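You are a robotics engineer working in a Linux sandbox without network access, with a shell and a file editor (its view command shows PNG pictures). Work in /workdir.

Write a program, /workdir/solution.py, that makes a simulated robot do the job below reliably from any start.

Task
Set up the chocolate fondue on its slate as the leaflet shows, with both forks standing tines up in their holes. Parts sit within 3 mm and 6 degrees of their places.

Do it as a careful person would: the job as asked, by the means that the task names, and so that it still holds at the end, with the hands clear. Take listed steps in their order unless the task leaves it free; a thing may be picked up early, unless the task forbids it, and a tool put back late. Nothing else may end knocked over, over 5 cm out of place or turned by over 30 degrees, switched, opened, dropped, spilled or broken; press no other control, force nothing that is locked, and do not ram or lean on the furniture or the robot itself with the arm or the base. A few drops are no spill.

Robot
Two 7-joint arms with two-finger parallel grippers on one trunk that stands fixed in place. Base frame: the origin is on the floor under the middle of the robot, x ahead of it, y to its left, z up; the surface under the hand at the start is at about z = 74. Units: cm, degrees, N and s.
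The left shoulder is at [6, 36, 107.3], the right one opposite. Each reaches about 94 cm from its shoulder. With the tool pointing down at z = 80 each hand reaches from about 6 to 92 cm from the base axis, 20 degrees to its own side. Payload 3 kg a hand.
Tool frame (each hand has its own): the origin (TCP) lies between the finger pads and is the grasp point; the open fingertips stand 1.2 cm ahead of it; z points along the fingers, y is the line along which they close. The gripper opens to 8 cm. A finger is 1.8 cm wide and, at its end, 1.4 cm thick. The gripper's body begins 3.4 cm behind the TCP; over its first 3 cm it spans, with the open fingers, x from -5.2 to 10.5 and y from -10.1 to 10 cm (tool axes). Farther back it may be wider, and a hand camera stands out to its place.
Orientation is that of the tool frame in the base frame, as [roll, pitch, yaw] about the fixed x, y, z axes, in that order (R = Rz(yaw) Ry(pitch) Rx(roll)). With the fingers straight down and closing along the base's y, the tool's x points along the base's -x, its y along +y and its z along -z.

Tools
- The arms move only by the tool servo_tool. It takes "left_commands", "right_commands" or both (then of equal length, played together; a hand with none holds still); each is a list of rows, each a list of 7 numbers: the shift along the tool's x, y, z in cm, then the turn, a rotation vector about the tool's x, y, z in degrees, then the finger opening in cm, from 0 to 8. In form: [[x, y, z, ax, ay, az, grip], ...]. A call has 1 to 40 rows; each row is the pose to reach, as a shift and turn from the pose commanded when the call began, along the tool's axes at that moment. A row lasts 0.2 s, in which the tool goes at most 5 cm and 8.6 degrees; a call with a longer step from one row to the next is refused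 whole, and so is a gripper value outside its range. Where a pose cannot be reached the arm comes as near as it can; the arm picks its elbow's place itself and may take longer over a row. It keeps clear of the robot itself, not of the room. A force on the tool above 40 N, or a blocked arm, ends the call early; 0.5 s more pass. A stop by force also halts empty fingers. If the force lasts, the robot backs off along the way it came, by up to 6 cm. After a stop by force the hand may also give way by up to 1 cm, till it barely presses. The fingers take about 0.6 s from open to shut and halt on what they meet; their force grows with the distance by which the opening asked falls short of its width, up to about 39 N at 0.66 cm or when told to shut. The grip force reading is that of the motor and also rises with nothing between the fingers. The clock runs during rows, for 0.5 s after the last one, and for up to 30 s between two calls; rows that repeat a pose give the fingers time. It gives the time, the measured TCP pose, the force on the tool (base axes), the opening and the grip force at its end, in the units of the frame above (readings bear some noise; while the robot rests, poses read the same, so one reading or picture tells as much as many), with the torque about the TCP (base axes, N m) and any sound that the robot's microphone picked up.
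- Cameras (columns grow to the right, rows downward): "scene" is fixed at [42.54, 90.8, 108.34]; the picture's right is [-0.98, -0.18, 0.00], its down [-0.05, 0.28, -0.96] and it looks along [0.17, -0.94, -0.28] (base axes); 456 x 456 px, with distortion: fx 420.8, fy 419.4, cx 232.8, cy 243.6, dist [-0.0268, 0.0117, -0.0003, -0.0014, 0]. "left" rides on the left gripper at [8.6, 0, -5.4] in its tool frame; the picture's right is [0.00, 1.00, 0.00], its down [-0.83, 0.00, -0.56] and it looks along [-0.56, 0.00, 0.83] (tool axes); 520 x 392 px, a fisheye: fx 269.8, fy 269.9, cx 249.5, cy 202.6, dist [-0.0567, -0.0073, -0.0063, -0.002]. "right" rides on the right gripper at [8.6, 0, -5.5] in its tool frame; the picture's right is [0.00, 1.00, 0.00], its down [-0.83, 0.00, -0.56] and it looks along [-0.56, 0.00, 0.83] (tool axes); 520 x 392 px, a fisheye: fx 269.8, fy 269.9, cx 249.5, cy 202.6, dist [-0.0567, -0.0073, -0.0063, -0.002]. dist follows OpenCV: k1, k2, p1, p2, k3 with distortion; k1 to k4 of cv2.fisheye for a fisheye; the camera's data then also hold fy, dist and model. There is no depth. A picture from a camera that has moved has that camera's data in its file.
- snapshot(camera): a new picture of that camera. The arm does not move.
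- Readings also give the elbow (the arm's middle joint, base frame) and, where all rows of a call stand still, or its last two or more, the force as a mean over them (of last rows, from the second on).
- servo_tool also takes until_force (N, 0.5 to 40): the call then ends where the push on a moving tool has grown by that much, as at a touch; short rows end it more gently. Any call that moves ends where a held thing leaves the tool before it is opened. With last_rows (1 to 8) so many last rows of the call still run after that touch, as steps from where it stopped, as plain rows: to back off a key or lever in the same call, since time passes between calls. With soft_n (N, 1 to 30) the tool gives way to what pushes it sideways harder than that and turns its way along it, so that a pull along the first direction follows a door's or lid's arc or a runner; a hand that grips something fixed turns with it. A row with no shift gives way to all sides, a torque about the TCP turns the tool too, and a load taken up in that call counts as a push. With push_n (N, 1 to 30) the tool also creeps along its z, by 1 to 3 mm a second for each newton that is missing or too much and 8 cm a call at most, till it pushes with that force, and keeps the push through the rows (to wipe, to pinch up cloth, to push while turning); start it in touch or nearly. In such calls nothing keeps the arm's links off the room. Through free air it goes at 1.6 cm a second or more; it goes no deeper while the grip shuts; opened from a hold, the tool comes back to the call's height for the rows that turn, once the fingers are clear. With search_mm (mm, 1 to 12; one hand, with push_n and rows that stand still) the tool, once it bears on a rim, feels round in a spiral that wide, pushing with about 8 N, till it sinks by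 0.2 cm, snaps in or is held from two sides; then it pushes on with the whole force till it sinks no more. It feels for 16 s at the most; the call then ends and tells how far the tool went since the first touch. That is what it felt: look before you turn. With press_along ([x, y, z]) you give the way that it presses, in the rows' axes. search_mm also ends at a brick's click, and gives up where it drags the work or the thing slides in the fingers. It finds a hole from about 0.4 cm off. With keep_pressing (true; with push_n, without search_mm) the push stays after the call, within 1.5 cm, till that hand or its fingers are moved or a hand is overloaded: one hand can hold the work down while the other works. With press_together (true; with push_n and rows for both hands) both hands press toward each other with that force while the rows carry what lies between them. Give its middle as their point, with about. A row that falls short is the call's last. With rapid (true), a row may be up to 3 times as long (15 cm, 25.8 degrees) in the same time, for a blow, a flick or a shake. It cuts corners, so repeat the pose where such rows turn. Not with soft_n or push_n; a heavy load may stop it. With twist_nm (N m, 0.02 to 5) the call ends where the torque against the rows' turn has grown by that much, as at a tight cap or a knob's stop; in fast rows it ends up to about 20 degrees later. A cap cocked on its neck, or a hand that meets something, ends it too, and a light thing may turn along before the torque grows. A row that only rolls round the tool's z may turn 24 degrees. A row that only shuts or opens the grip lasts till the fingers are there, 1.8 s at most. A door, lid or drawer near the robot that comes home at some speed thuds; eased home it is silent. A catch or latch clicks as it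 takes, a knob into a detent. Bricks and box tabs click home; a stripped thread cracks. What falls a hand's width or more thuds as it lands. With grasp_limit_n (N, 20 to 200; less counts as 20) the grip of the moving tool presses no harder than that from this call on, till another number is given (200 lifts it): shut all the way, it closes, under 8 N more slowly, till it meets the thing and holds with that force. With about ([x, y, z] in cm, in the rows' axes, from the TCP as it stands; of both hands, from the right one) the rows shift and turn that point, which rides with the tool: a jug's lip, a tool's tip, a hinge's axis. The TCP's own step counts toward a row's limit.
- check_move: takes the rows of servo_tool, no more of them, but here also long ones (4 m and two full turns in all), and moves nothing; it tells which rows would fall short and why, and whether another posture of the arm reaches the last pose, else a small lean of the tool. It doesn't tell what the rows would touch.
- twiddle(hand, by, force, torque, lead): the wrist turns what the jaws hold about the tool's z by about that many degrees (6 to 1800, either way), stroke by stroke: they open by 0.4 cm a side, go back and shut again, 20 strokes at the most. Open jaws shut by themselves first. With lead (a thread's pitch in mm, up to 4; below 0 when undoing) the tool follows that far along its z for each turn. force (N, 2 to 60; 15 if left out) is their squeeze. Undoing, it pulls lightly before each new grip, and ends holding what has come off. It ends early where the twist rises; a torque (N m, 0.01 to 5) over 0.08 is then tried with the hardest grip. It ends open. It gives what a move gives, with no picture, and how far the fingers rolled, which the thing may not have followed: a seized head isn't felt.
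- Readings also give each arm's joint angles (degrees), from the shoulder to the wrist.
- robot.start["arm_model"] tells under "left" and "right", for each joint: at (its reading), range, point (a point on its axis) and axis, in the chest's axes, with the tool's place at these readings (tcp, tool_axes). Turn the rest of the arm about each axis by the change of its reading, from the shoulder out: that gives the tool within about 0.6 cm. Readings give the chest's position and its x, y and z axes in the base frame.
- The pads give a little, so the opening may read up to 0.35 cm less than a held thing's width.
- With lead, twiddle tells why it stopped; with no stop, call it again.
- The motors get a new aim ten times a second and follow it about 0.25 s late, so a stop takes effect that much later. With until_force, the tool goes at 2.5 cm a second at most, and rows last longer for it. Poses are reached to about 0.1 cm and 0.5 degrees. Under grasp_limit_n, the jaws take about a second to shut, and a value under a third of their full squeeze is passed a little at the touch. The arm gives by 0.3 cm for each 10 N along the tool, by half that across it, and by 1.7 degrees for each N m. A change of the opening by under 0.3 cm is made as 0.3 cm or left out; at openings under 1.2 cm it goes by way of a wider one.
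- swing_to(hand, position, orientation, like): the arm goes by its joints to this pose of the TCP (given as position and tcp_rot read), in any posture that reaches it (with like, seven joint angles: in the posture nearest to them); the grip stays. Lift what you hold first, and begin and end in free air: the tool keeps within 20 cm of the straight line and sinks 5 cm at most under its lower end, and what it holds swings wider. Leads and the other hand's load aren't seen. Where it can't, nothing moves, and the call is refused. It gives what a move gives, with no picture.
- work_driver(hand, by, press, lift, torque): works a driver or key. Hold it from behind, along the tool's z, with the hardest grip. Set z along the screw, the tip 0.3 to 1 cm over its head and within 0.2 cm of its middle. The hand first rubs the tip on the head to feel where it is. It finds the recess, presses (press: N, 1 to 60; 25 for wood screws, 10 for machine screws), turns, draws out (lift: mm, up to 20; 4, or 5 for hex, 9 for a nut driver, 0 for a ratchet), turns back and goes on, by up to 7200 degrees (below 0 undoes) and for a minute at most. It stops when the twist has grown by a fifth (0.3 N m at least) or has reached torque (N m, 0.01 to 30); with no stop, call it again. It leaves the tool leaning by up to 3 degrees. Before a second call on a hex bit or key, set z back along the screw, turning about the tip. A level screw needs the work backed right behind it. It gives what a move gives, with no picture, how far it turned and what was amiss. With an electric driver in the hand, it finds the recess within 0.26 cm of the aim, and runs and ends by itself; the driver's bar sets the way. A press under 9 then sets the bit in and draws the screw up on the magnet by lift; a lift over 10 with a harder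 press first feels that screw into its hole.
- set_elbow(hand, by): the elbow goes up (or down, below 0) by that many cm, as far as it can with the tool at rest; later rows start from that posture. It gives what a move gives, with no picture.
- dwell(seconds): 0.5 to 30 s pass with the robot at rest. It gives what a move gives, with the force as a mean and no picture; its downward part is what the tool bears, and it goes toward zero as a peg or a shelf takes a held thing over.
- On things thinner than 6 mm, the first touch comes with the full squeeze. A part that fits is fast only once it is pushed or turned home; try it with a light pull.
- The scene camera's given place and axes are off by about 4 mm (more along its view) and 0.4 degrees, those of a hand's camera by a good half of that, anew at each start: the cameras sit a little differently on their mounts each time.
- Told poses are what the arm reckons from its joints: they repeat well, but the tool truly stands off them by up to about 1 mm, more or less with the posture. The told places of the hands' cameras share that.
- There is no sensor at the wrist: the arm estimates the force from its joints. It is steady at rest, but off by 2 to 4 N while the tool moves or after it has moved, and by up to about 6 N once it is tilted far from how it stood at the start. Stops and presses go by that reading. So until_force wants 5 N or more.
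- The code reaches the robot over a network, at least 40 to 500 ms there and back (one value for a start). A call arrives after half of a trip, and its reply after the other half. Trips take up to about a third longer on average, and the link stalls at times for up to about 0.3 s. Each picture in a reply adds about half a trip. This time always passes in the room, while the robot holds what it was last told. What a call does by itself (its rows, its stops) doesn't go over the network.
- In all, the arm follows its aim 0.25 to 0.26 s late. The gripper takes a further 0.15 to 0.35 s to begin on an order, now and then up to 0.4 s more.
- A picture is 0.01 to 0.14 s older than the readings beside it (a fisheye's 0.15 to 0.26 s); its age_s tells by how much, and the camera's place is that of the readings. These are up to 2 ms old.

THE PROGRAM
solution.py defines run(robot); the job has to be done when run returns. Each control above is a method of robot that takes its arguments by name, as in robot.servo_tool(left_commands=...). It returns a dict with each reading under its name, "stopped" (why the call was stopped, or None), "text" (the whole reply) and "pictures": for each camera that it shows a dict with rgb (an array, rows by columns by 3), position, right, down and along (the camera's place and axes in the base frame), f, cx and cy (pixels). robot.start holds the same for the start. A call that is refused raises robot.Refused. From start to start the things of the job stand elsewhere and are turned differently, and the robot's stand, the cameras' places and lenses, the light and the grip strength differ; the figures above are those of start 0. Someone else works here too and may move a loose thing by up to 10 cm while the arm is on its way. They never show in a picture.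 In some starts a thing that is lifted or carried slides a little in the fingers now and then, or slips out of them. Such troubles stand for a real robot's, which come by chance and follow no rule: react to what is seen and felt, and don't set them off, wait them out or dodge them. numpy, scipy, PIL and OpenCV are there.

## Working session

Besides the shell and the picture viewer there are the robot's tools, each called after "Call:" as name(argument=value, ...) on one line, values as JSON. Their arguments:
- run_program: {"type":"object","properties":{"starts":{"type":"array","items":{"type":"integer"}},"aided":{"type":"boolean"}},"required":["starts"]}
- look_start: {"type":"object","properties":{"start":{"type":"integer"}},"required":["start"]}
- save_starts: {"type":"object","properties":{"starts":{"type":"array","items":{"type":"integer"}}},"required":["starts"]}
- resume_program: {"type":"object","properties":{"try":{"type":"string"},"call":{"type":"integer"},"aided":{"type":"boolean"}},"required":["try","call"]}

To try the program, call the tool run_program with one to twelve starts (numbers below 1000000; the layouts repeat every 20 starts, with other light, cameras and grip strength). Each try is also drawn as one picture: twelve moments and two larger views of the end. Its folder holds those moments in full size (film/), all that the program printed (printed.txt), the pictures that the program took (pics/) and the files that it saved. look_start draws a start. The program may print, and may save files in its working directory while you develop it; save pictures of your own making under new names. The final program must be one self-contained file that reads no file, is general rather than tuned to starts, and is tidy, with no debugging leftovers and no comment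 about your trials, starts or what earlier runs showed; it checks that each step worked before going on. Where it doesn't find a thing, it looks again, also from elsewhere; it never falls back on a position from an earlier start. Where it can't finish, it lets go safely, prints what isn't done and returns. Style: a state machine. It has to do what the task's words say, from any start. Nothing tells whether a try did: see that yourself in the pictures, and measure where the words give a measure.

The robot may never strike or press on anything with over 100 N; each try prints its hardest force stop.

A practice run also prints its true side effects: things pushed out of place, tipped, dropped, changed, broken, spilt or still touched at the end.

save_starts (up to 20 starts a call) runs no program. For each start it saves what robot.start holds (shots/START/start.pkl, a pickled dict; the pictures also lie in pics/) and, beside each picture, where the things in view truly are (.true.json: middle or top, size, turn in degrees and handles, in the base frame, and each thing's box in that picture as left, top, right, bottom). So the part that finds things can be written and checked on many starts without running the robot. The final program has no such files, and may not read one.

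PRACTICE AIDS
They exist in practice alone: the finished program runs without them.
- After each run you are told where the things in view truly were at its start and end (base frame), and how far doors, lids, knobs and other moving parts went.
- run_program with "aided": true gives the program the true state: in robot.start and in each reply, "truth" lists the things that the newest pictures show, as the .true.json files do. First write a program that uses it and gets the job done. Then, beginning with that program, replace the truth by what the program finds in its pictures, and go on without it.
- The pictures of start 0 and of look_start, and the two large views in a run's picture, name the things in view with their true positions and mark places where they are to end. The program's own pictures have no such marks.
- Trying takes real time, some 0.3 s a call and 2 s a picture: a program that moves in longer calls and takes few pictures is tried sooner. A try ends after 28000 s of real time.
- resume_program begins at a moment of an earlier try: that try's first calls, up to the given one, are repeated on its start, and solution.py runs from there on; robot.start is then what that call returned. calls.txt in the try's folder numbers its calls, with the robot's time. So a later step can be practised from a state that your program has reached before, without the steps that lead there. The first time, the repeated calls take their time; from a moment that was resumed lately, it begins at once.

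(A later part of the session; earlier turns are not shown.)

View /workdir/tmp/a.png

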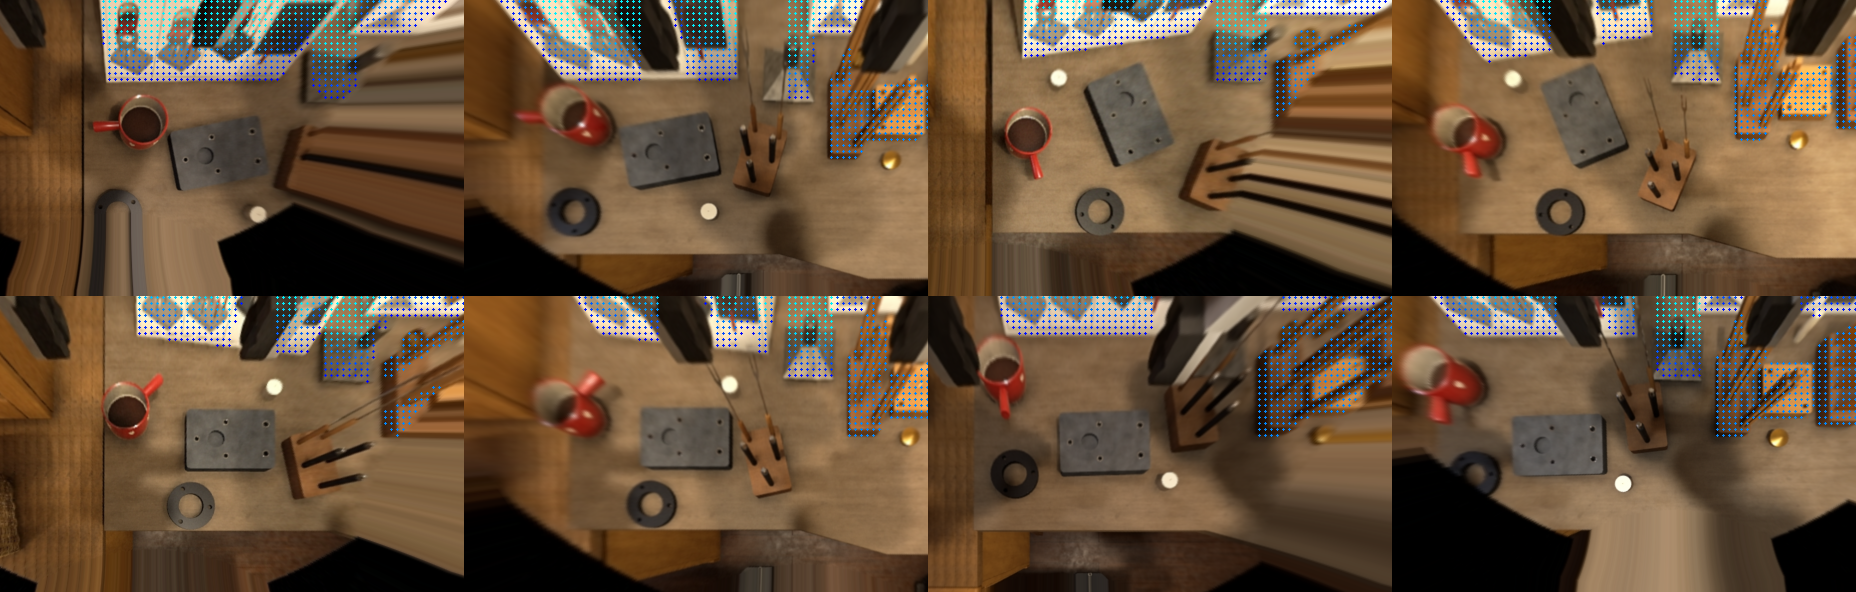

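```bash
cd /workdir && ls && wc -l src/*.py && cat src/a_base.py src/b_arm.py
```

```text
cam.py
dv.py
lib0.py
mont.py
pics
runs
shots
show.py
solution.py
src
start0
t1.py
t2.py
t3.py
t4.py
t5.py
t6.py
t7.py
t8.py
t9.py
tmp
v.py
  113 src/a_base.py
  136 src/b_arm.py
  186 src/c_plan.py
  307 src/d_view.py
   62 src/dev_mech.py
   10 src/dev_truth.py
  137 src/e_find.py
  951 total
"""Sets up the chocolate fondue on its slate, in the order of the leaflet.

Steps: candle into the recess, three legs into their bushes, ring onto the legs, pot onto the ring (handle
square to the slate, as in the leaflet's view from above), two forks tines up into their holes.
Every part is found with the hand cameras by fitting its outline, and is measured again in the fingers
before it is put down. Units: cm, degrees, N.
"""
from dataclasses import dataclass, field

import cv2
import numpy as np
from scipy.optimize import least_squares
from scipy.spatial.transform import Rotation

# ---------------------------------------------------------------------------------------------- the kit

TABLE = 74.0

SLATE_HALF, SLATE_HEIGHT = (10.5, 7.0), 2.0
WARMER = np.array([-3.5, 0.0])
RECESS_RADIUS, RECESS_DEPTH = 2.0, 0.6
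PEG_CIRCLE = [4.6 * np.array([np.cos(a), np.sin(a)]) for a in np.radians([60, 180, 300])]
LEG_HOLES = [WARMER + offset for offset in PEG_CIRCLE]
FORK_HOLES = [np.array([8.3, 3.5]), np.array([8.3, -3.5])]
LEG_BUSH, FORK_BUSH = (0.46, 0.68), (0.59, 0.80)

HOLDER_HALF, HOLDER_HEIGHT = (4.5, 7.5), 2.6
LEG_SLOTS = [np.array([0.0, -5.5]), np.array([-2.8, 0.0]), np.array([2.8, 0.0])]
FORK_SLOTS = [np.array([-2.8, 5.5]), np.array([2.8, 5.5])]

CANDLE_RADIUS, CANDLE_HEIGHT = 1.9, 1.6
LEG_RADIUS, LEG_LENGTH, PEG_RADIUS, PEG_LENGTH = 0.7, 7.8, 0.42, 0.9
RING_OUTER, RING_INNER, RING_HOLE, RING_HEIGHT = 5.8, 3.0, 0.5, 1.0
POT_RADIUS, POT_WALL, POT_HEIGHT = 5.0, 0.4, 5.7
POT_HANDLE_END, POT_HANDLE_HEIGHT = 10.2, 4.4
FORK_LENGTH, FORK_HANDLE, FORK_RADIUS, FORK_SINK = 16.2, 7.0, 0.55, 1.4

# ---------------------------------------------------------------------------------------------- frames

UP = np.array([0.0, 0.0, 1.0])
FINGERS_DOWN = np.diag([-1.0, 1.0, -1.0])


def unit(v):
    return v / (np.linalg.norm(v, axis=-1, keepdims=True) + 1e-12)


def wrap(angle, period=360.0):
    return (angle + period / 2) % period - period / 2


def turn(vector):
    """Rotation matrix of a rotation vector in degrees."""
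    return cv2.Rodrigues(np.radians(np.asarray(vector, float)))[0]


def frame(position=(0, 0, 0), rotation=None):
    pose = np.eye(4)
    pose[:3, 3] = position
    if rotation is not None:
        pose[:3, :3] = rotation
    return pose


def upright(xy, z=0.0, yaw=0.0):
    return frame((xy[0], xy[1], z), turn((0, 0, yaw)))


def inverse(pose):
    return frame(-pose[:3, :3].T @ pose[:3, 3], pose[:3, :3].T)


def carry(pose, points):
    return np.asarray(points, float) @ pose[:3, :3].T + pose[:3, 3]


def shifted(pose, shift):
    return frame(pose[:3, 3] + shift, pose[:3, :3])


def at_height(pose, z):
    return shifted(pose, UP * (z - pose[2, 3]))


def yaw_of(pose):
    return np.degrees(np.arctan2(pose[1, 0], pose[0, 0]))


def tilt_of(pose):
    return np.degrees(np.arccos(np.clip(pose[2, 2], -1, 1)))


def apart(a, b):
    """Level distance between the origins of two poses."""
    return np.linalg.norm(a[:2, 3] - b[:2, 3])


def tool_pose(position, yaw=0.0, lean=0.0, roll=0.0):
    """Fingers down, the camera looking toward yaw; a positive lean points the fingers that way too."""
    return frame(position, turn((0, 0, yaw)) @ turn((0, -lean, 0)) @ turn((roll, 0, 0)) @ FINGERS_DOWN)


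def tool_angles(pose):
    m = pose[:3, :3] @ FINGERS_DOWN
    return np.degrees([np.arctan2(m[1, 0], m[0, 0]), np.arcsin(np.clip(m[2, 0], -1, 1)),
                       np.arctan2(m[2, 1], m[2, 2])])


def circle(radius, z, count, centre=(0, 0)):
    a = np.linspace(0, 2 * np.pi, count, endpoint=False)
    return np.c_[centre[0] + radius * np.cos(a), centre[1] + radius * np.sin(a), np.full(count, float(z))]


# ---------------------------------------------------------------------------------------------- the arms

SIDE = {"left": 1.0, "right": -1.0}
UPPER_ARM, FOREARM, WRIST_TO_TCP, WRIST_OFFSET = 32.66, 39.28, 20.7, 8.8
FULL_REACH = UPPER_ARM + FOREARM
ROLL_RANGE = (-209.0, 119.0)


def shoulder(hand):
    return np.array([6.0, 36.0 * SIDE[hand], 107.3])


@dataclass
class Posture:
    """How an arm stands, elbow up, for a tool pose."""
    spare_reach: float
    bend: float
    roll: float
    wrist: np.ndarray
    elbow: np.ndarray

    @classmethod
    def of(cls, hand, pose):
        base, z = shoulder(hand), pose[:3, 2]
        hub = pose[:3, 3] - WRIST_TO_TCP * z
        forearm = unit(hub - base)
        for _ in range(4):
            out = unit(forearm - (forearm @ z) * z)
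            wrist = hub - WRIST_OFFSET * out
            span = np.linalg.norm(wrist - base)
            line = (wrist - base) / span
            above = unit(UP - line[2] * line)
            span_cut = min(span, FULL_REACH - 1e-3)
            sag = np.arccos((FOREARM ** 2 + span_cut ** 2 - UPPER_ARM ** 2) / (2 * FOREARM * span_cut))
            elbow = wrist - FOREARM * (np.cos(sag) * line - np.sin(sag) * above)
            sag += np.radians(12.1)
            forearm = np.cos(sag) * line - np.sin(sag) * above
        roll = SIDE[hand] * np.degrees(np.arctan2(-out @ pose[:3, 1], -out @ pose[:3, 0]))
        bend = np.degrees(np.arccos(np.clip(forearm @ z, -1, 1)))
        return cls(FULL_REACH - span, bend, wrap(roll + 45) - 45, wrist, elbow)

    def strain(self):
        """0 for an easy posture, above 1 for one that the arm can't be trusted to take."""
        spare_roll = min(self.roll - ROLL_RANGE[0], ROLL_RANGE[1] - self.roll)
        return max(0.0, (3.5 - self.spare_reach) / 2.7, (35 - self.bend) / 20, (25 - spare_roll) / 20)


def between(hand, start, end, share):
    """Poses on the straight way from start to end, turning the way that keeps the wrist off its stop."""
    first, last = tool_angles(start), tool_angles(end)
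    turned = SIDE[hand] * (Posture.of(hand, end).roll - Posture.of(hand, start).roll)
    for pose, sign in ((end, 1), (start, -1)):
        dx, dy = pose[:2, 3] - shoulder(hand)[:2]
        turned += sign * np.degrees(np.arctan2(dy, dx))
    last[0] = first[0] + turned + wrap(last[0] - first[0] - turned)
    shift = end[:3, 3] - start[:3, 3]
    shares = share(np.linalg.norm(shift), np.linalg.norm(last - first))
    return [tool_pose(start[:3, 3] + s * shift, *(first + s * (last - first))) for s in shares]


def eased(step, angle_step):
    """Shares of a move that starts and ends gently and keeps within the given steps per row."""
    def share(distance, angle):
        count = int(np.ceil(max(distance / step, angle / angle_step))) + 2
        speed = np.ones(count)
        if count > 3:
            speed[[0, -1]] = 0.5
        return np.cumsum(speed) / speed.sum()
    return share


class Arm:
    """One arm: keeps the commanded pose, which the rows of servo_tool refer to, and the last readings."""

    def __init__(self, robot, hand):
        self.robot, self.hand = robot, hand
        self.reply = robot.start
        self.aim = self.pose
        self.opening = 8.0
        self.mount = np.eye(4)

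    @property
    def pose(self):
        angles = Rotation.from_euler("xyz", self.reply[self.hand + "_tcp_rot"], degrees=True)
        return frame(self.reply[self.hand + "_position"], angles.as_matrix())

    @property
    def width(self):
        return self.reply[self.hand + "_gripper_width"]

    @property
    def force(self):
        return np.array(self.reply.get(self.hand + "_mean force", self.reply[self.hand + "_contact_force"]))

    def play(self, poses, **options):
        """Plays one pose per row. Returns why the arm stopped early, or None."""
        while poses:
            rows = []
            for pose in poses[:40]:
                step = inverse(self.aim) @ pose
                vector = Rotation.from_matrix(step[:3, :3]).as_rotvec(degrees=True)
                if np.linalg.norm(vector) > 170:
                    break
                rows.append([float(v) for v in (*step[:3, 3], *vector, self.opening)])
            self.reply = self.robot.servo_tool(**{self.hand + "_commands": rows}, **options)
            self.aim, poses = poses[len(rows) - 1], poses[len(rows):]
            miss = inverse(self.aim) @ self.pose
            stopped = self.reply["stopped"]
            if not stopped and "push_n" not in options and (np.linalg.norm(miss[:3, 3]) > 1 or tilt_of(miss) > 4):
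                stopped = "fell short"
            if stopped or "push_n" in options:
                self.aim = self.pose
            if stopped:
                return stopped
        return None

    def move(self, *targets, step=4.0, angle_step=8.0, **options):
        poses, start = [], self.aim
        for target in targets:
            poses += between(self.hand, start, target, eased(step, angle_step))
            start = target
        return self.play(poses + [start], **options)

    def settle(self, target, tolerance=0.035):
        """Nudges the aim till the measured pose is at the target, against the joints' friction."""
        for _ in range(4):
            error = target[:3, 3] - self.pose[:3, 3]
            if np.linalg.norm(error[:2]) < tolerance:
                return
            self.play([shifted(self.aim, np.clip(error, -0.3, 0.3))] * 3)

    def grip(self, opening, **options):
        self.opening = opening
        return self.play([self.aim] * 3, **options)
```

```bash
cd /workdir && cat src/c_plan.py src/d_view.py
```

```text
# ---------------------------------------------------------------------------------------------- clearance


def rod(start, end, radius):
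    """A rod as a row of balls (x, y, z, radius), the end balls within its length."""
    start, end = np.array(start, float), np.array(end, float)
    inset = radius * unit(end - start)
    points = np.linspace(start + inset, end - inset, int(np.linalg.norm(end - start) / 0.7) + 2)
    return np.c_[points, np.full(len(points), radius)]


def balls(*point_sets):
    points = np.vstack(point_sets)
    return np.c_[points, np.zeros(len(points))]


def board(half, z):
    x, y = np.meshgrid(*[np.linspace(-h, h, int(h * 1.5) + 1) for h in half])
    return balls(np.c_[x.ravel(), y.ravel(), np.full(x.size, z)])


BODIES = {
    "slate": board(SLATE_HALF, SLATE_HEIGHT),
    "holder": board(HOLDER_HALF, HOLDER_HEIGHT),
    "candle": balls(*[circle(r, z, 10) for r, z in ((CANDLE_RADIUS, 0), (CANDLE_RADIUS, CANDLE_HEIGHT), (0.3, 1.8))]),
    "leg": rod((0, 0, 0), (0, 0, LEG_LENGTH), LEG_RADIUS),
    "ring": balls(*[circle(r, z, 30) for r in (RING_INNER, RING_OUTER) for z in (0, RING_HEIGHT)]),
    "pot": np.vstack([balls(circle(3.5, 0, 16), circle(POT_RADIUS, 2.5, 30), circle(POT_RADIUS, POT_HEIGHT, 30),
                            circle(2.5, POT_HEIGHT, 10)),
                      rod((0, -POT_RADIUS, POT_HANDLE_HEIGHT), (0, -POT_HANDLE_END, POT_HANDLE_HEIGHT), 1.0)]),
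    "fork": np.vstack([rod((0, 0, 0), (0, 0, FORK_HANDLE), FORK_RADIUS),
                       rod((0, 0, FORK_HANDLE), (0, 0, FORK_LENGTH), 0.35)]),
}


def body(kind, pose):
    return np.c_[carry(pose, BODIES[kind][:, :3]), BODIES[kind][:, 3]]


def gripper_boxes(opening):
    """The gripper as boxes in the tool frame: (low corner, high corner) each."""
    gap = opening / 2
    boxes = [((-2.8, -10.4, -11.0), (2.8, 10.4, -3.4)),
             ((-5.2, -1.7, -8.0), (-2.8, 1.7, -4.3)),
             ((7.5, -1.5, -8.3), (11.0, 1.5, -4.6)),
             ((2.8, -0.5, -9.7), (8.0, 0.5, -6.8)),
             ((-4.5, -4.5, -26.0), (4.5, 9.2, -11.0))]
    for low, high in (((-0.9, gap, -0.8), (0.9, gap + 1.4, 1.2)), ((-1.1, gap, -3.4), (1.1, gap + 2.7, -0.8))):
        boxes += [(low, high), ((low[0], -high[1], low[2]), (high[0], -low[1], high[2]))]
    return np.array(boxes)


def box_corners(boxes):
    pick = np.array([[(i >> k) & 1 for k in range(3)] for i in range(8)], bool)
    return np.where(pick, boxes[:, 1:2], boxes[:, 0:1])


def clearance(hand, pose, opening, obstacles, load=None):
    """Least gap between the obstacles and the gripper, the forearm or the load (balls in the tool frame)."""
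    boxes = gripper_boxes(opening)
    near = obstacles[np.linalg.norm(obstacles[:, :3] - pose[:3, 3], axis=1) < 32]
    gap = carry(pose, box_corners(boxes[:5]).reshape(-1, 3))[:, 2].min() - TABLE
    if not len(near):
        return gap
    local = carry(inverse(pose), near[:, :3])
    beyond = np.maximum(boxes[:, 0] - local[:, None], local[:, None] - boxes[:, 1])
    signed = np.linalg.norm(np.maximum(beyond, 0), axis=2) + np.minimum(beyond.max(axis=2), 0)
    fingertips = carry(pose, box_corners(boxes[5:]).reshape(-1, 3))[:, 2].min()
    signed[near[:, 2] + near[:, 3] < fingertips - 0.1, 5:] = np.inf
    gap = min(gap, (signed.min(axis=1) - near[:, 3]).min())
    posture = Posture.of(hand, pose)
    line = posture.elbow - posture.wrist
    offset = near[:, :3] - posture.wrist
    along = np.clip(offset @ line / (line @ line), 0, 1)
    gap = min(gap, (np.linalg.norm(offset - along[:, None] * line, axis=1) - near[:, 3]).min() - 7.5)
    if load is not None:
        close = np.all((local > load[:, :3].min(axis=0) - 4) & (local < load[:, :3].max(axis=0) + 4), axis=1)
        if close.any():
            spans = np.linalg.norm(local[close, None] - load[:, :3], axis=2)
            gap = min(gap, (spans - near[close, 3:] - load[:, 3]).min())
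    return gap


def burden(hand, pose, opening, obstacles, load=None, least=0.25, ample=2.0):
    """Cost of a tool pose: it grows with strain and with nearness to things, and is infinite beyond the limits."""
    strain = Posture.of(hand, pose).strain()
    if strain > 1:
        return np.inf
    gap = clearance(hand, pose, opening, obstacles, load)
    if gap < least:
        return np.inf
    return 4 * strain ** 2 + 6 * max(0.0, (ample - gap) / (ample - least)) ** 2


def route(hand, start, end, opening, obstacles, load=None):
    """Waypoints from start to end: straight up, across at the lowest clear height, straight down."""
    floor = max(start[2, 3], end[2, 3])
    side = np.cross(UP, unit((end[:3, 3] - start[:3, 3]) * (1, 1, 0)))
    options = sorted((rise + 0.4 * abs(bow), rise, bow) for rise in range(0, 32, 2) for bow in (0, 7, -7, 14, -14))
    coarse = eased(1.5, 8.0)
    for margin in (2.0, 1.0):
        for _, rise, bow in options:
            across = [at_height(start, floor + rise), at_height(end, floor + rise)]
            if bow:
                middle = between(hand, *across, lambda *_: [0.5])[0]
                across.insert(1, shifted(middle, bow * side))
            if any(Posture.of(hand, pose).strain() > 1.15 for pose in across[1:]):
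                continue
            if all(clearance(hand, pose, opening, obstacles, load) > margin
                   and Posture.of(hand, pose).strain() < 1.3
                   for a, b in zip(across, across[1:]) for pose in between(hand, a, b, coarse)):
                return ([across[0]] if across[0][2, 3] > start[2, 3] + 0.01 else []) + across[1:] + (
                    [end] if across[-1][2, 3] > end[2, 3] + 0.01 else [])
    return None


# ---------------------------------------------------------------------------------------------- grasps

LEANS = (0, -8, 8, -15, 15, -22, 22, 30)
JAWS = {"candle": 6.4, "leg": 3.6, "ring": 5.0, "pot": 3.0, "fork": 2.4}
SPINS = {"candle": range(0, 360, 15), "leg": range(0, 360, 15), "ring": (0, 120, 240), "pot": (0,), "fork": (0, 180)}


def grasps(kind):
    """Tool poses in the frame of an upright part, each with a cost for how little it is liked."""
    for lean in LEANS:
        tip = 1.2 * np.cos(np.radians(lean)) + 0.9 * abs(np.sin(np.radians(lean)))
        cost = (lean / 14) ** 2
        if kind == "candle":
            options = [((0, 0, RECESS_DEPTH + 0.25 + tip), yaw) for yaw in range(0, 360, 15)]
        elif kind == "leg":
            options = [((0, 0, LEG_LENGTH - PEG_LENGTH - 1.0), yaw) for yaw in range(0, 360, 15)]
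        elif kind == "fork":
            options = [((0, 0, FORK_LENGTH - 2.2), yaw) for yaw in (0, 180)]
        else:
            if kind == "ring":
                radius, z, bearings = (RING_INNER + RING_OUTER) / 2, 0.15 + tip, range(0, 360, 20)
            else:
                radius, z, bearings = POT_RADIUS - POT_WALL / 2, POT_HEIGHT - 2.0 + tip, range(-45, 226, 15)
            options = [((radius * np.cos(np.radians(b)), radius * np.sin(np.radians(b)), z), b + side)
                       for b in bearings for side in (90, -90)]
            cost *= 2
        for position, yaw in options:
            yield tool_pose(position, yaw, lean), cost


@dataclass
class Plan:
    hand: str
    grasp: np.ndarray
    seat: np.ndarray
    cost: float


def best_plan(kind, source, seat, obstacles, hand_costs, spins):
    """The hand and grasp that take a part from its pose to its seat most easily; spins turn the seat."""
    best, opening = None, JAWS[kind]
    for hand, hand_cost in hand_costs.items():
        place_costs = {}
        for grasp, cost in grasps(kind):
            cost += hand_cost
            if best and cost >= best.cost:
                continue
            pick = source @ grasp
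            cost += burden(hand, pick, opening, obstacles) + stretch(hand, pick, kind)
            if cost == np.inf or best and cost >= best.cost:
                continue
            for spin in spins:
                spun = seat @ upright((0, 0), 0, spin)
                place = spun @ grasp
                key = np.round(place, 2).astype(np.float32).__add__(0.0).tobytes()
                if key not in place_costs:
                    place_costs[key] = (burden(hand, place, opening - 1, obstacles, least=0.1, ample=1.0)
                                        + stretch(hand, place, kind) + (Posture.of(hand, place).roll + 20) ** 2 / 150 ** 2)
                total = cost + place_costs[key] + (Posture.of(hand, pick).roll + 20) ** 2 / 150 ** 2
                if total < (best.cost if best else np.inf):
                    best = Plan(hand, grasp, spun, total)
    return best


def stretch(hand, pose, kind):
    """Cost of rising from a grasp to the height that the part is carried at."""
    strain = Posture.of(hand, shifted(pose, UP * (9 if kind in ("leg", "fork") else 4))).strain()
    return np.inf if strain > 1 else 2 * strain ** 2


# ---------------------------------------------------------------------------------------------- outlines
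# An outline is an array with a row per edge point: place (3), tangent (3, the thing's inside on its left),
# the change of colour expected from inside to outside (3, zeros for any change) and a weight.

ANY = (0.0, 0.0, 0.0)
BRIGHTER, DARKER = (0.58, 0.58, 0.58), (-0.58, -0.58, -0.58)
LESS_RED, LESS_BROWN = (-0.8, 0.8, 0.0), (-1.0, 0.0, 1.0)


def edge_rows(points, tangents, change, weight):
    return np.c_[points, np.broadcast_to(tangents, points.shape), np.tile((*change, weight), (len(points), 1))]


def rim(radius, z, count, change=ANY, weight=1.0, centre=(0, 0)):
    points = circle(radius, z, count, centre)
    return edge_rows(points, np.cross(UP, unit(points - (*centre, z))), change, weight)


def segment(start, end, count, change=ANY, weight=1.0):
    return edge_rows(np.linspace(start, end, count), unit(np.subtract(end, start, dtype=float)), change, weight)


def flanks(start, end, radii, eye, count, change=ANY, weight=1.0):
    """The two sides of a round rod as they are seen from the eye."""
    start, end = np.array(start, float), np.array(end, float)
    axis = unit(end - start)
    toward = eye - start - ((eye - start) @ axis) * axis
    sine = min(np.mean(radii) / np.linalg.norm(toward), 0.9)
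    sides = [sine * unit(toward) + sign * np.sqrt(1 - sine ** 2) * np.cross(axis, unit(toward)) for sign in (1, -1)]
    return np.vstack([segment(start + radii[0] * sides[0], end + radii[1] * sides[0], count, change, weight),
                      segment(end + radii[1] * sides[1], start + radii[0] * sides[1], count, change, weight)])


def rectangle(half, z, weight=1.0):
    corners = np.array([(1, -1, 0), (1, 1, 0), (-1, 1, 0), (-1, -1, 0)]) * (*half, 0) + UP * z
    return np.vstack([segment(a + unit(b - a), b - unit(b - a), int(np.linalg.norm(b - a) * 1.2), ANY, weight)
                      for a, b in zip(corners, np.roll(corners, -1, axis=0))])


def outline(kind, eye):
    """The edges of a thing in its own frame, for an eye at the given place in that frame."""
    if kind == "slate":
        rows = [rectangle(SLATE_HALF, SLATE_HEIGHT, 0.5)]
        for holes, (inner, outer) in ((LEG_HOLES, LEG_BUSH), (FORK_HOLES, FORK_BUSH)):
            for hole in holes:
                rows += [rim(inner, SLATE_HEIGHT, 14, BRIGHTER, 1.0, hole), rim(outer, SLATE_HEIGHT, 14, DARKER, 0.8, hole)]
    elif kind == "holder":
        rows = [rectangle(HOLDER_HALF, HOLDER_HEIGHT)]
        for slots, bush in ((LEG_SLOTS, LEG_BUSH), (FORK_SLOTS, FORK_BUSH)):
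            rows += [rim(bush[0], HOLDER_HEIGHT, 10, BRIGHTER, 1.0, slot) for slot in slots]
    elif kind == "candle":
        rows = [rim(CANDLE_RADIUS, CANDLE_HEIGHT, 40, DARKER), rim(CANDLE_RADIUS, 0, 24, ANY, 0.3)]
    elif kind == "ring":
        rows = [rim(RING_OUTER, RING_HEIGHT, 60), rim(RING_INNER, RING_HEIGHT, 36),
                rim(RING_OUTER, 0, 48, BRIGHTER, 0.6), rim(RING_INNER, 0, 24, DARKER, 0.6)]
        rows += [rim(RING_HOLE, RING_HEIGHT, 14, ANY, 1.0, hole) for hole in PEG_CIRCLE]
    elif kind == "pot":
        top = rim(POT_RADIUS - 0.08, POT_HEIGHT - 0.03, 72, LESS_RED)
        far_side = np.einsum("ij,ij->i", top[:, :2], eye[:2] - top[:, :2]) < 0
        rows = [top[far_side], rim(POT_RADIUS - POT_WALL, POT_HEIGHT, 60, np.negative(LESS_RED)),
                flanks((0, 0, 3.2), (0, 0, 5.3), (POT_RADIUS, POT_RADIUS), eye, 4, LESS_RED),
                flanks((0, -6.0, POT_HANDLE_HEIGHT), (0, -9.7, POT_HANDLE_HEIGHT), (0.8, 0.93), eye, 12, LESS_RED)]
    elif kind == "leg":
        low, high, hexagon = PEG_LENGTH, LEG_LENGTH - PEG_LENGTH, 0.95 * LEG_RADIUS
        rows = [flanks((0, 0, low + 0.2), (0, 0, high - 0.2), (hexagon, hexagon), eye, 12, BRIGHTER, 0.6),
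                flanks((0, 0, high + 0.3), (0, 0, LEG_LENGTH - 0.15), (PEG_RADIUS, PEG_RADIUS), eye, 3, ANY, 0.6),
                rim(hexagon, low, 20, BRIGHTER), rim(PEG_RADIUS, high, 16, DARKER),
                rim(PEG_RADIUS - 0.05, LEG_LENGTH, 12, ANY, 0.5), rim(PEG_RADIUS - 0.03, 0.03, 12, ANY, 0.5)]
    else:
        top = rim(FORK_RADIUS - 0.05, FORK_HANDLE, 20, LESS_BROWN)
        rows = [flanks((0, 0, 0.2), (0, 0, FORK_HANDLE - 0.2), (FORK_RADIUS, FORK_RADIUS), eye, 14, LESS_BROWN),
                rim(FORK_RADIUS - 0.04, 0.03, 24, LESS_BROWN), top[top[:, :2] @ eye[:2] < 0],
                flanks((0, 0, FORK_HANDLE + 1), (0, 0, FORK_LENGTH - 3), (0.13, 0.13), eye, 6, ANY, 0.4)]
    return np.vstack(rows)


TUBES = {
    "candle": [(0, CANDLE_RADIUS, 0, CANDLE_HEIGHT)],
    "leg": [(0, 0.95 * LEG_RADIUS, PEG_LENGTH, LEG_LENGTH - PEG_LENGTH), (0, PEG_RADIUS, 0, LEG_LENGTH)],
    "ring": [(RING_INNER, RING_OUTER, 0, RING_HEIGHT)],
    "pot": [(POT_RADIUS - POT_WALL, POT_RADIUS, 2.0, POT_HEIGHT), (0, 4.6, 0.8, 3.0)],
    "fork": [(0, FORK_RADIUS, 0, FORK_HANDLE), (0, 0.13, FORK_HANDLE, FORK_LENGTH)],
}
BOXES = {
    "slate": [((-SLATE_HALF[0], -SLATE_HALF[1], 0), (*SLATE_HALF, SLATE_HEIGHT))],
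    "holder": [((-HOLDER_HALF[0], -HOLDER_HALF[1], 0), (*HOLDER_HALF, HOLDER_HEIGHT))],
    "pot": [((-0.65, -POT_HANDLE_END, POT_HANDLE_HEIGHT - 0.55), (0.65, -POT_RADIUS, POT_HANDLE_HEIGHT + 0.55))],
}


def blocked(points, eye, boxes=(), tubes=(), grow=0.0):
    """Which lines of sight from the points to the eye pass through the boxes or upright tubes."""
    way = eye - points
    way[np.abs(way) < 1e-6] = 1e-6
    first = 0.12 / np.linalg.norm(way, axis=1)
    hit = np.zeros(len(points), bool)
    for low, high in boxes:
        a, b = (np.subtract(low, grow) - points) / way, (np.add(high, grow) - points) / way
        hit |= np.maximum(np.minimum(a, b).max(axis=1), first) < np.minimum(np.maximum(a, b).min(axis=1), 1)
    for inner, outer, low, high in tubes:
        a, b = (low - grow - points[:, 2]) / way[:, 2], (high + grow - points[:, 2]) / way[:, 2]
        square = (way[:, :2] ** 2).sum(axis=1)
        nearest = -(points[:, :2] * way[:, :2]).sum(axis=1) / square
        miss = ((points[:, :2] + nearest[:, None] * way[:, :2]) ** 2).sum(axis=1)
        half = np.sqrt(np.maximum((outer + grow) ** 2 - miss, 0) / square)
        enter = np.maximum(np.maximum(np.minimum(a, b), nearest - half), first)
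        leave = np.minimum(np.minimum(np.maximum(a, b), nearest + half), 1)
        widest = miss + square * np.maximum((enter - nearest) ** 2, (leave - nearest) ** 2)
        hit |= (enter < leave) & (widest > max(inner - grow, 0) ** 2)
    return hit


def hidden(points, eye, things, grow):
    hit = np.zeros(len(points), bool)
    for kind, pose in things:
        back = inverse(pose)
        hit |= blocked(carry(back, points), carry(back, eye), BOXES.get(kind, ()), TUBES.get(kind, ()), grow)
    return hit


# ---------------------------------------------------------------------------------------------- pictures


class View:
    """A picture of a hand's fisheye camera, with the camera's pose corrected by the calibrated mount."""

    def __init__(self, picture, tool, opening, mount):
        self.told = frame(picture["position"], np.c_[picture["right"], picture["down"], picture["along"]])
        self.pose = self.told @ mount
        self.tool, self.opening = tool, opening
        self.focal = np.array([picture["f"], picture["fy"]])
        self.centre = np.array([picture["cx"], picture["cy"]])
        self.distortion = np.r_[np.asarray(picture["dist"])[3::-1], 1.0]
        self.rgb = cv2.GaussianBlur(np.asarray(picture["rgb"], np.float32), (0, 0), 0.6)

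    @property
    def eye(self):
        return self.pose[:3, 3]

    def project(self, points):
        local = (points - self.eye) @ self.pose[:3, :3]
        radius = np.hypot(local[..., 0], local[..., 1]) + 1e-9
        angle = np.arctan2(radius, local[..., 2])
        bent = angle * np.polyval(self.distortion, np.minimum(angle, 1.3) ** 2)
        return local[..., :2] * (bent / radius)[..., None] * self.focal + self.centre

    def sample(self, pixels, image=None):
        image = self.rgb if image is None else image
        flat = pixels.reshape(len(pixels), -1, 2).astype(np.float32)
        values = cv2.remap(image, flat[..., 0], flat[..., 1], cv2.INTER_LINEAR, borderMode=cv2.BORDER_REPLICATE)
        return values.reshape(*pixels.shape[:-1], -1)

    def shows(self, points):
        """Which points lie in the picture and aren't behind the gripper."""
        pixels = self.project(points)
        size = np.array(self.rgb.shape[1::-1])
        inside = np.all((pixels > 3) & (pixels < size - 4), axis=1)
        inside &= np.linalg.norm((pixels - self.centre) / self.focal, axis=1) < 0.95
        boxes, back = gripper_boxes(self.opening), inverse(self.tool)
        return inside & ~blocked(carry(back, points), carry(back, self.eye), [boxes[0], *boxes[5:]], grow=0.06)

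    def visible_edges(self, pieces, pose, others):
        """Edge rows, in the frame of pose, of the pieces (kind, pose in that frame) that nothing hides."""
        rows = []
        for kind, offset in pieces:
            edges = outline(kind, carry(inverse(pose @ offset), self.eye))
            rows.append(np.c_[carry(offset, edges[:, :3]), edges[:, 3:6] @ offset[:3, :3].T, edges[:, 6:]])
        rows = np.vstack(rows)
        points = carry(pose, rows[:, :3])
        own = [(kind, pose @ offset) for kind, offset in pieces]
        keep = self.shows(points) & (points[:, 2] > TABLE - 0.3)
        return rows[keep & ~hidden(points, self.eye, own, -0.035) & ~hidden(points, self.eye, others, 0.08)]

    def normals(self, rows, pose):
        pixels = self.project(carry(pose, rows[:, :3]))
        along = unit(self.project(carry(pose, rows[:, :3] + 0.02 * rows[:, 3:6])) - pixels)
        return pixels, np.c_[-along[:, 1], along[:, 0]]

    def match(self, rows, pose, reach):
        """For each edge row: the picture's nearest fitting edge, its normal and how distinct it is (0 to 1)."""
        pixels, normals = self.normals(rows, pose)
        steps = np.arange(-reach - 1, reach + 1.01, 0.5)
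        line = pixels[:, None] + steps[:, None] * normals[:, None]
        along = 0.8 * normals[:, None, ::-1] * (1, -1)
        colours = sum(self.sample(line + k * along) for k in (-1, 0, 1)) / 3
        slope = (colours[:, 2:] - colours[:, :-2]) / (colours.mean(axis=1, keepdims=True) + 20)
        strength = contrast(slope, rows[:, None, 6:9])
        offsets = steps[1:-1]
        peaks = (strength[:, 1:-1] >= strength[:, :-2]) & (strength[:, 1:-1] > strength[:, 2:])
        rank = np.sqrt(strength[:, 1:-1]) * peaks * np.exp(-0.5 * (offsets[1:-1] / reach) ** 2)
        index, best = np.arange(len(rows)), rank.argmax(axis=1) + 1
        before, peak, after = (strength[index, best + k] for k in (-1, 0, 1))
        found = offsets[best] + 0.25 * np.clip((before - after) / (before - 2 * peak + after - 1e-9), -1, 1)
        distinct = np.clip((peak - 0.025) / 0.05, 0, 1) * (rank.max(axis=1) > 0)
        return pixels + found[:, None] * normals, normals, distinct

    def best_offset(self, rows, pose, offsets):
        """Of the given small offsets of the pose, the one that lays the rows best on the picture's edges."""
        smooth = np.log(cv2.GaussianBlur(self.rgb, (0, 0), 1.0) + 20)
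        slope_x, slope_y = (cv2.Sobel(smooth, cv2.CV_32F, *order, scale=1 / 8) for order in ((1, 0), (0, 1)))
        _, normals = self.normals(rows, pose)
        pixels = self.project(np.einsum("kij,nj->kni", pose @ offsets, np.c_[rows[:, :3], np.ones(len(rows))])[..., :3])
        x, y = self.sample(pixels, slope_x), self.sample(pixels, slope_y)
        across = contrast(x * normals[:, :1] + y * normals[:, 1:], rows[:, 6:9])
        lengthwise = contrast(x * normals[:, 1:] - y * normals[:, :1], np.zeros(3))
        edge = np.maximum(across - lengthwise, 0)
        return offsets[np.argmax(edge / (edge + 0.06) @ rows[:, 9])]


def contrast(slope, change):
    expected = np.maximum((slope * change).sum(axis=-1), 0)
    return np.where(np.any(change, axis=-1), expected, np.linalg.norm(slope, axis=-1))


# ---------------------------------------------------------------------------------------------- fitting

ON_TABLE = (1.0, 1.0, 0.0, 0.0, 0.0, 10.0)


def offset_pose(values):
    return frame(values[:3], turn(values[3:]))


@dataclass
class Fit:
    pose: np.ndarray
    support: float = 0.0
    seen: int = 0

    def holds(self, support, seen=12):
        return self.support >= support and self.seen >= seen


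def grid_offsets(shift, angle, step):
    """Level shifts and turns about the upright, the smallest first."""
    shifts = np.arange(-round(shift / step), round(shift / step) + 1) * step
    angles = np.linspace(-angle, angle, 2 * int(np.ceil(angle / (9 * step))) + 1)
    grid = sorted(((x, y, a) for x in shifts for y in shifts for a in angles), key=lambda g: np.hypot(*g[:2]))
    return np.array([upright(g[:2], 0, g[2]) for g in grid])


def fit(views, pieces, guess, freedom=ON_TABLE, others=(), search=None):
    """Fits the outline of rigidly joined pieces to the pictures.

    freedom is the spread expected in x, y, z and in the turns about them, in the frame of the guess; 0 fixes one.
    search is the range (cm, degrees) that is combed first. The result tells what share of the outline was found.
    """
    start = guess
    if search:
        rows = views[0].visible_edges(pieces, guess, others)
        if len(rows) < 8:
            return Fit(guess)
        step = max(np.linalg.norm(guess[:3, 3] - views[0].eye) / 130, search[0] / 9)
        start = guess @ views[0].best_offset(rows, guess, grid_offsets(*search, step))
    freedom = np.array(freedom, float)
    basis = np.diag(freedom)[freedom > 0]
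    state = np.zeros(len(basis))
    for reach in (4.0, 3.0, 2.0, 1.5):
        pose = start @ offset_pose(state @ basis)
        sights = [(view, rows, *view.match(rows, pose, reach)) for view in views
                  for rows in [view.visible_edges(pieces, pose, others)] if len(rows)]
        if sum(len(sight[1]) for sight in sights) < 8:
            return Fit(guess)
        weights = np.concatenate([rows[:, 9] for _, rows, *_ in sights])
        distinct = np.concatenate([sight[4] for sight in sights])

        def misses(values):
            trial = start @ offset_pose(values @ basis)
            return np.concatenate([((view.project(carry(trial, rows[:, :3])) - found) * normals).sum(axis=1)
                                   for view, rows, found, normals, _ in sights])

        miss = misses(state)
        slopes = np.array([misses(state + 0.01 * e) - miss for e in np.eye(len(basis))]).T / 0.01
        change = np.zeros(len(basis))
        for _ in range(6):
            trust = weights * distinct / (1 + ((miss + slopes @ change) / (0.4 * reach)) ** 2) ** 2
            change = -np.linalg.solve(slopes.T * trust @ slopes + np.eye(len(basis)), slopes.T * trust @ miss + state)
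        state = state + change
    support = weights @ (distinct * (np.abs(misses(state)) < 0.9)) / weights.sum()
    return Fit(start @ offset_pose(state @ basis), support, len(weights))


def calibrate(views, slate, others):
    """The camera mount's error and the slate's pose, from pictures of the slate under different wrist turns."""
    pieces = [("slate", np.eye(4))]
    sights = []
    for view in views:
        own = fit([view], pieces, slate, (0.5, 0.5, 0.3, 0.5, 0.5, 2.0), others, search=(0.9, 3))
        if own.holds(0.5, 60):
            rows = view.visible_edges(pieces, own.pose, others)
            sights.append((view, rows, *view.match(rows, own.pose, 1.5)))
    if len(sights) < 3:
        return None

    def misses(values):
        pose = slate @ upright(values[6:8], 0, values[8])
        result = [values[:6] / (0.25, 0.25, 0.25, 0.3, 0.3, 0.3) * 0.5]
        for view, rows, found, normals, distinct in sights:
            view.pose = view.told @ offset_pose(values[:6])
            miss = ((view.project(carry(pose, rows[:, :3])) - found) * normals).sum(axis=1)
            result.append(miss * np.sqrt(distinct * rows[:, 9]))
        return np.concatenate(result)

    values = least_squares(misses, np.zeros(9), loss="soft_l1", f_scale=0.4).x
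    return offset_pose(values[:6]), slate @ upright(values[6:8], 0, values[8])
```

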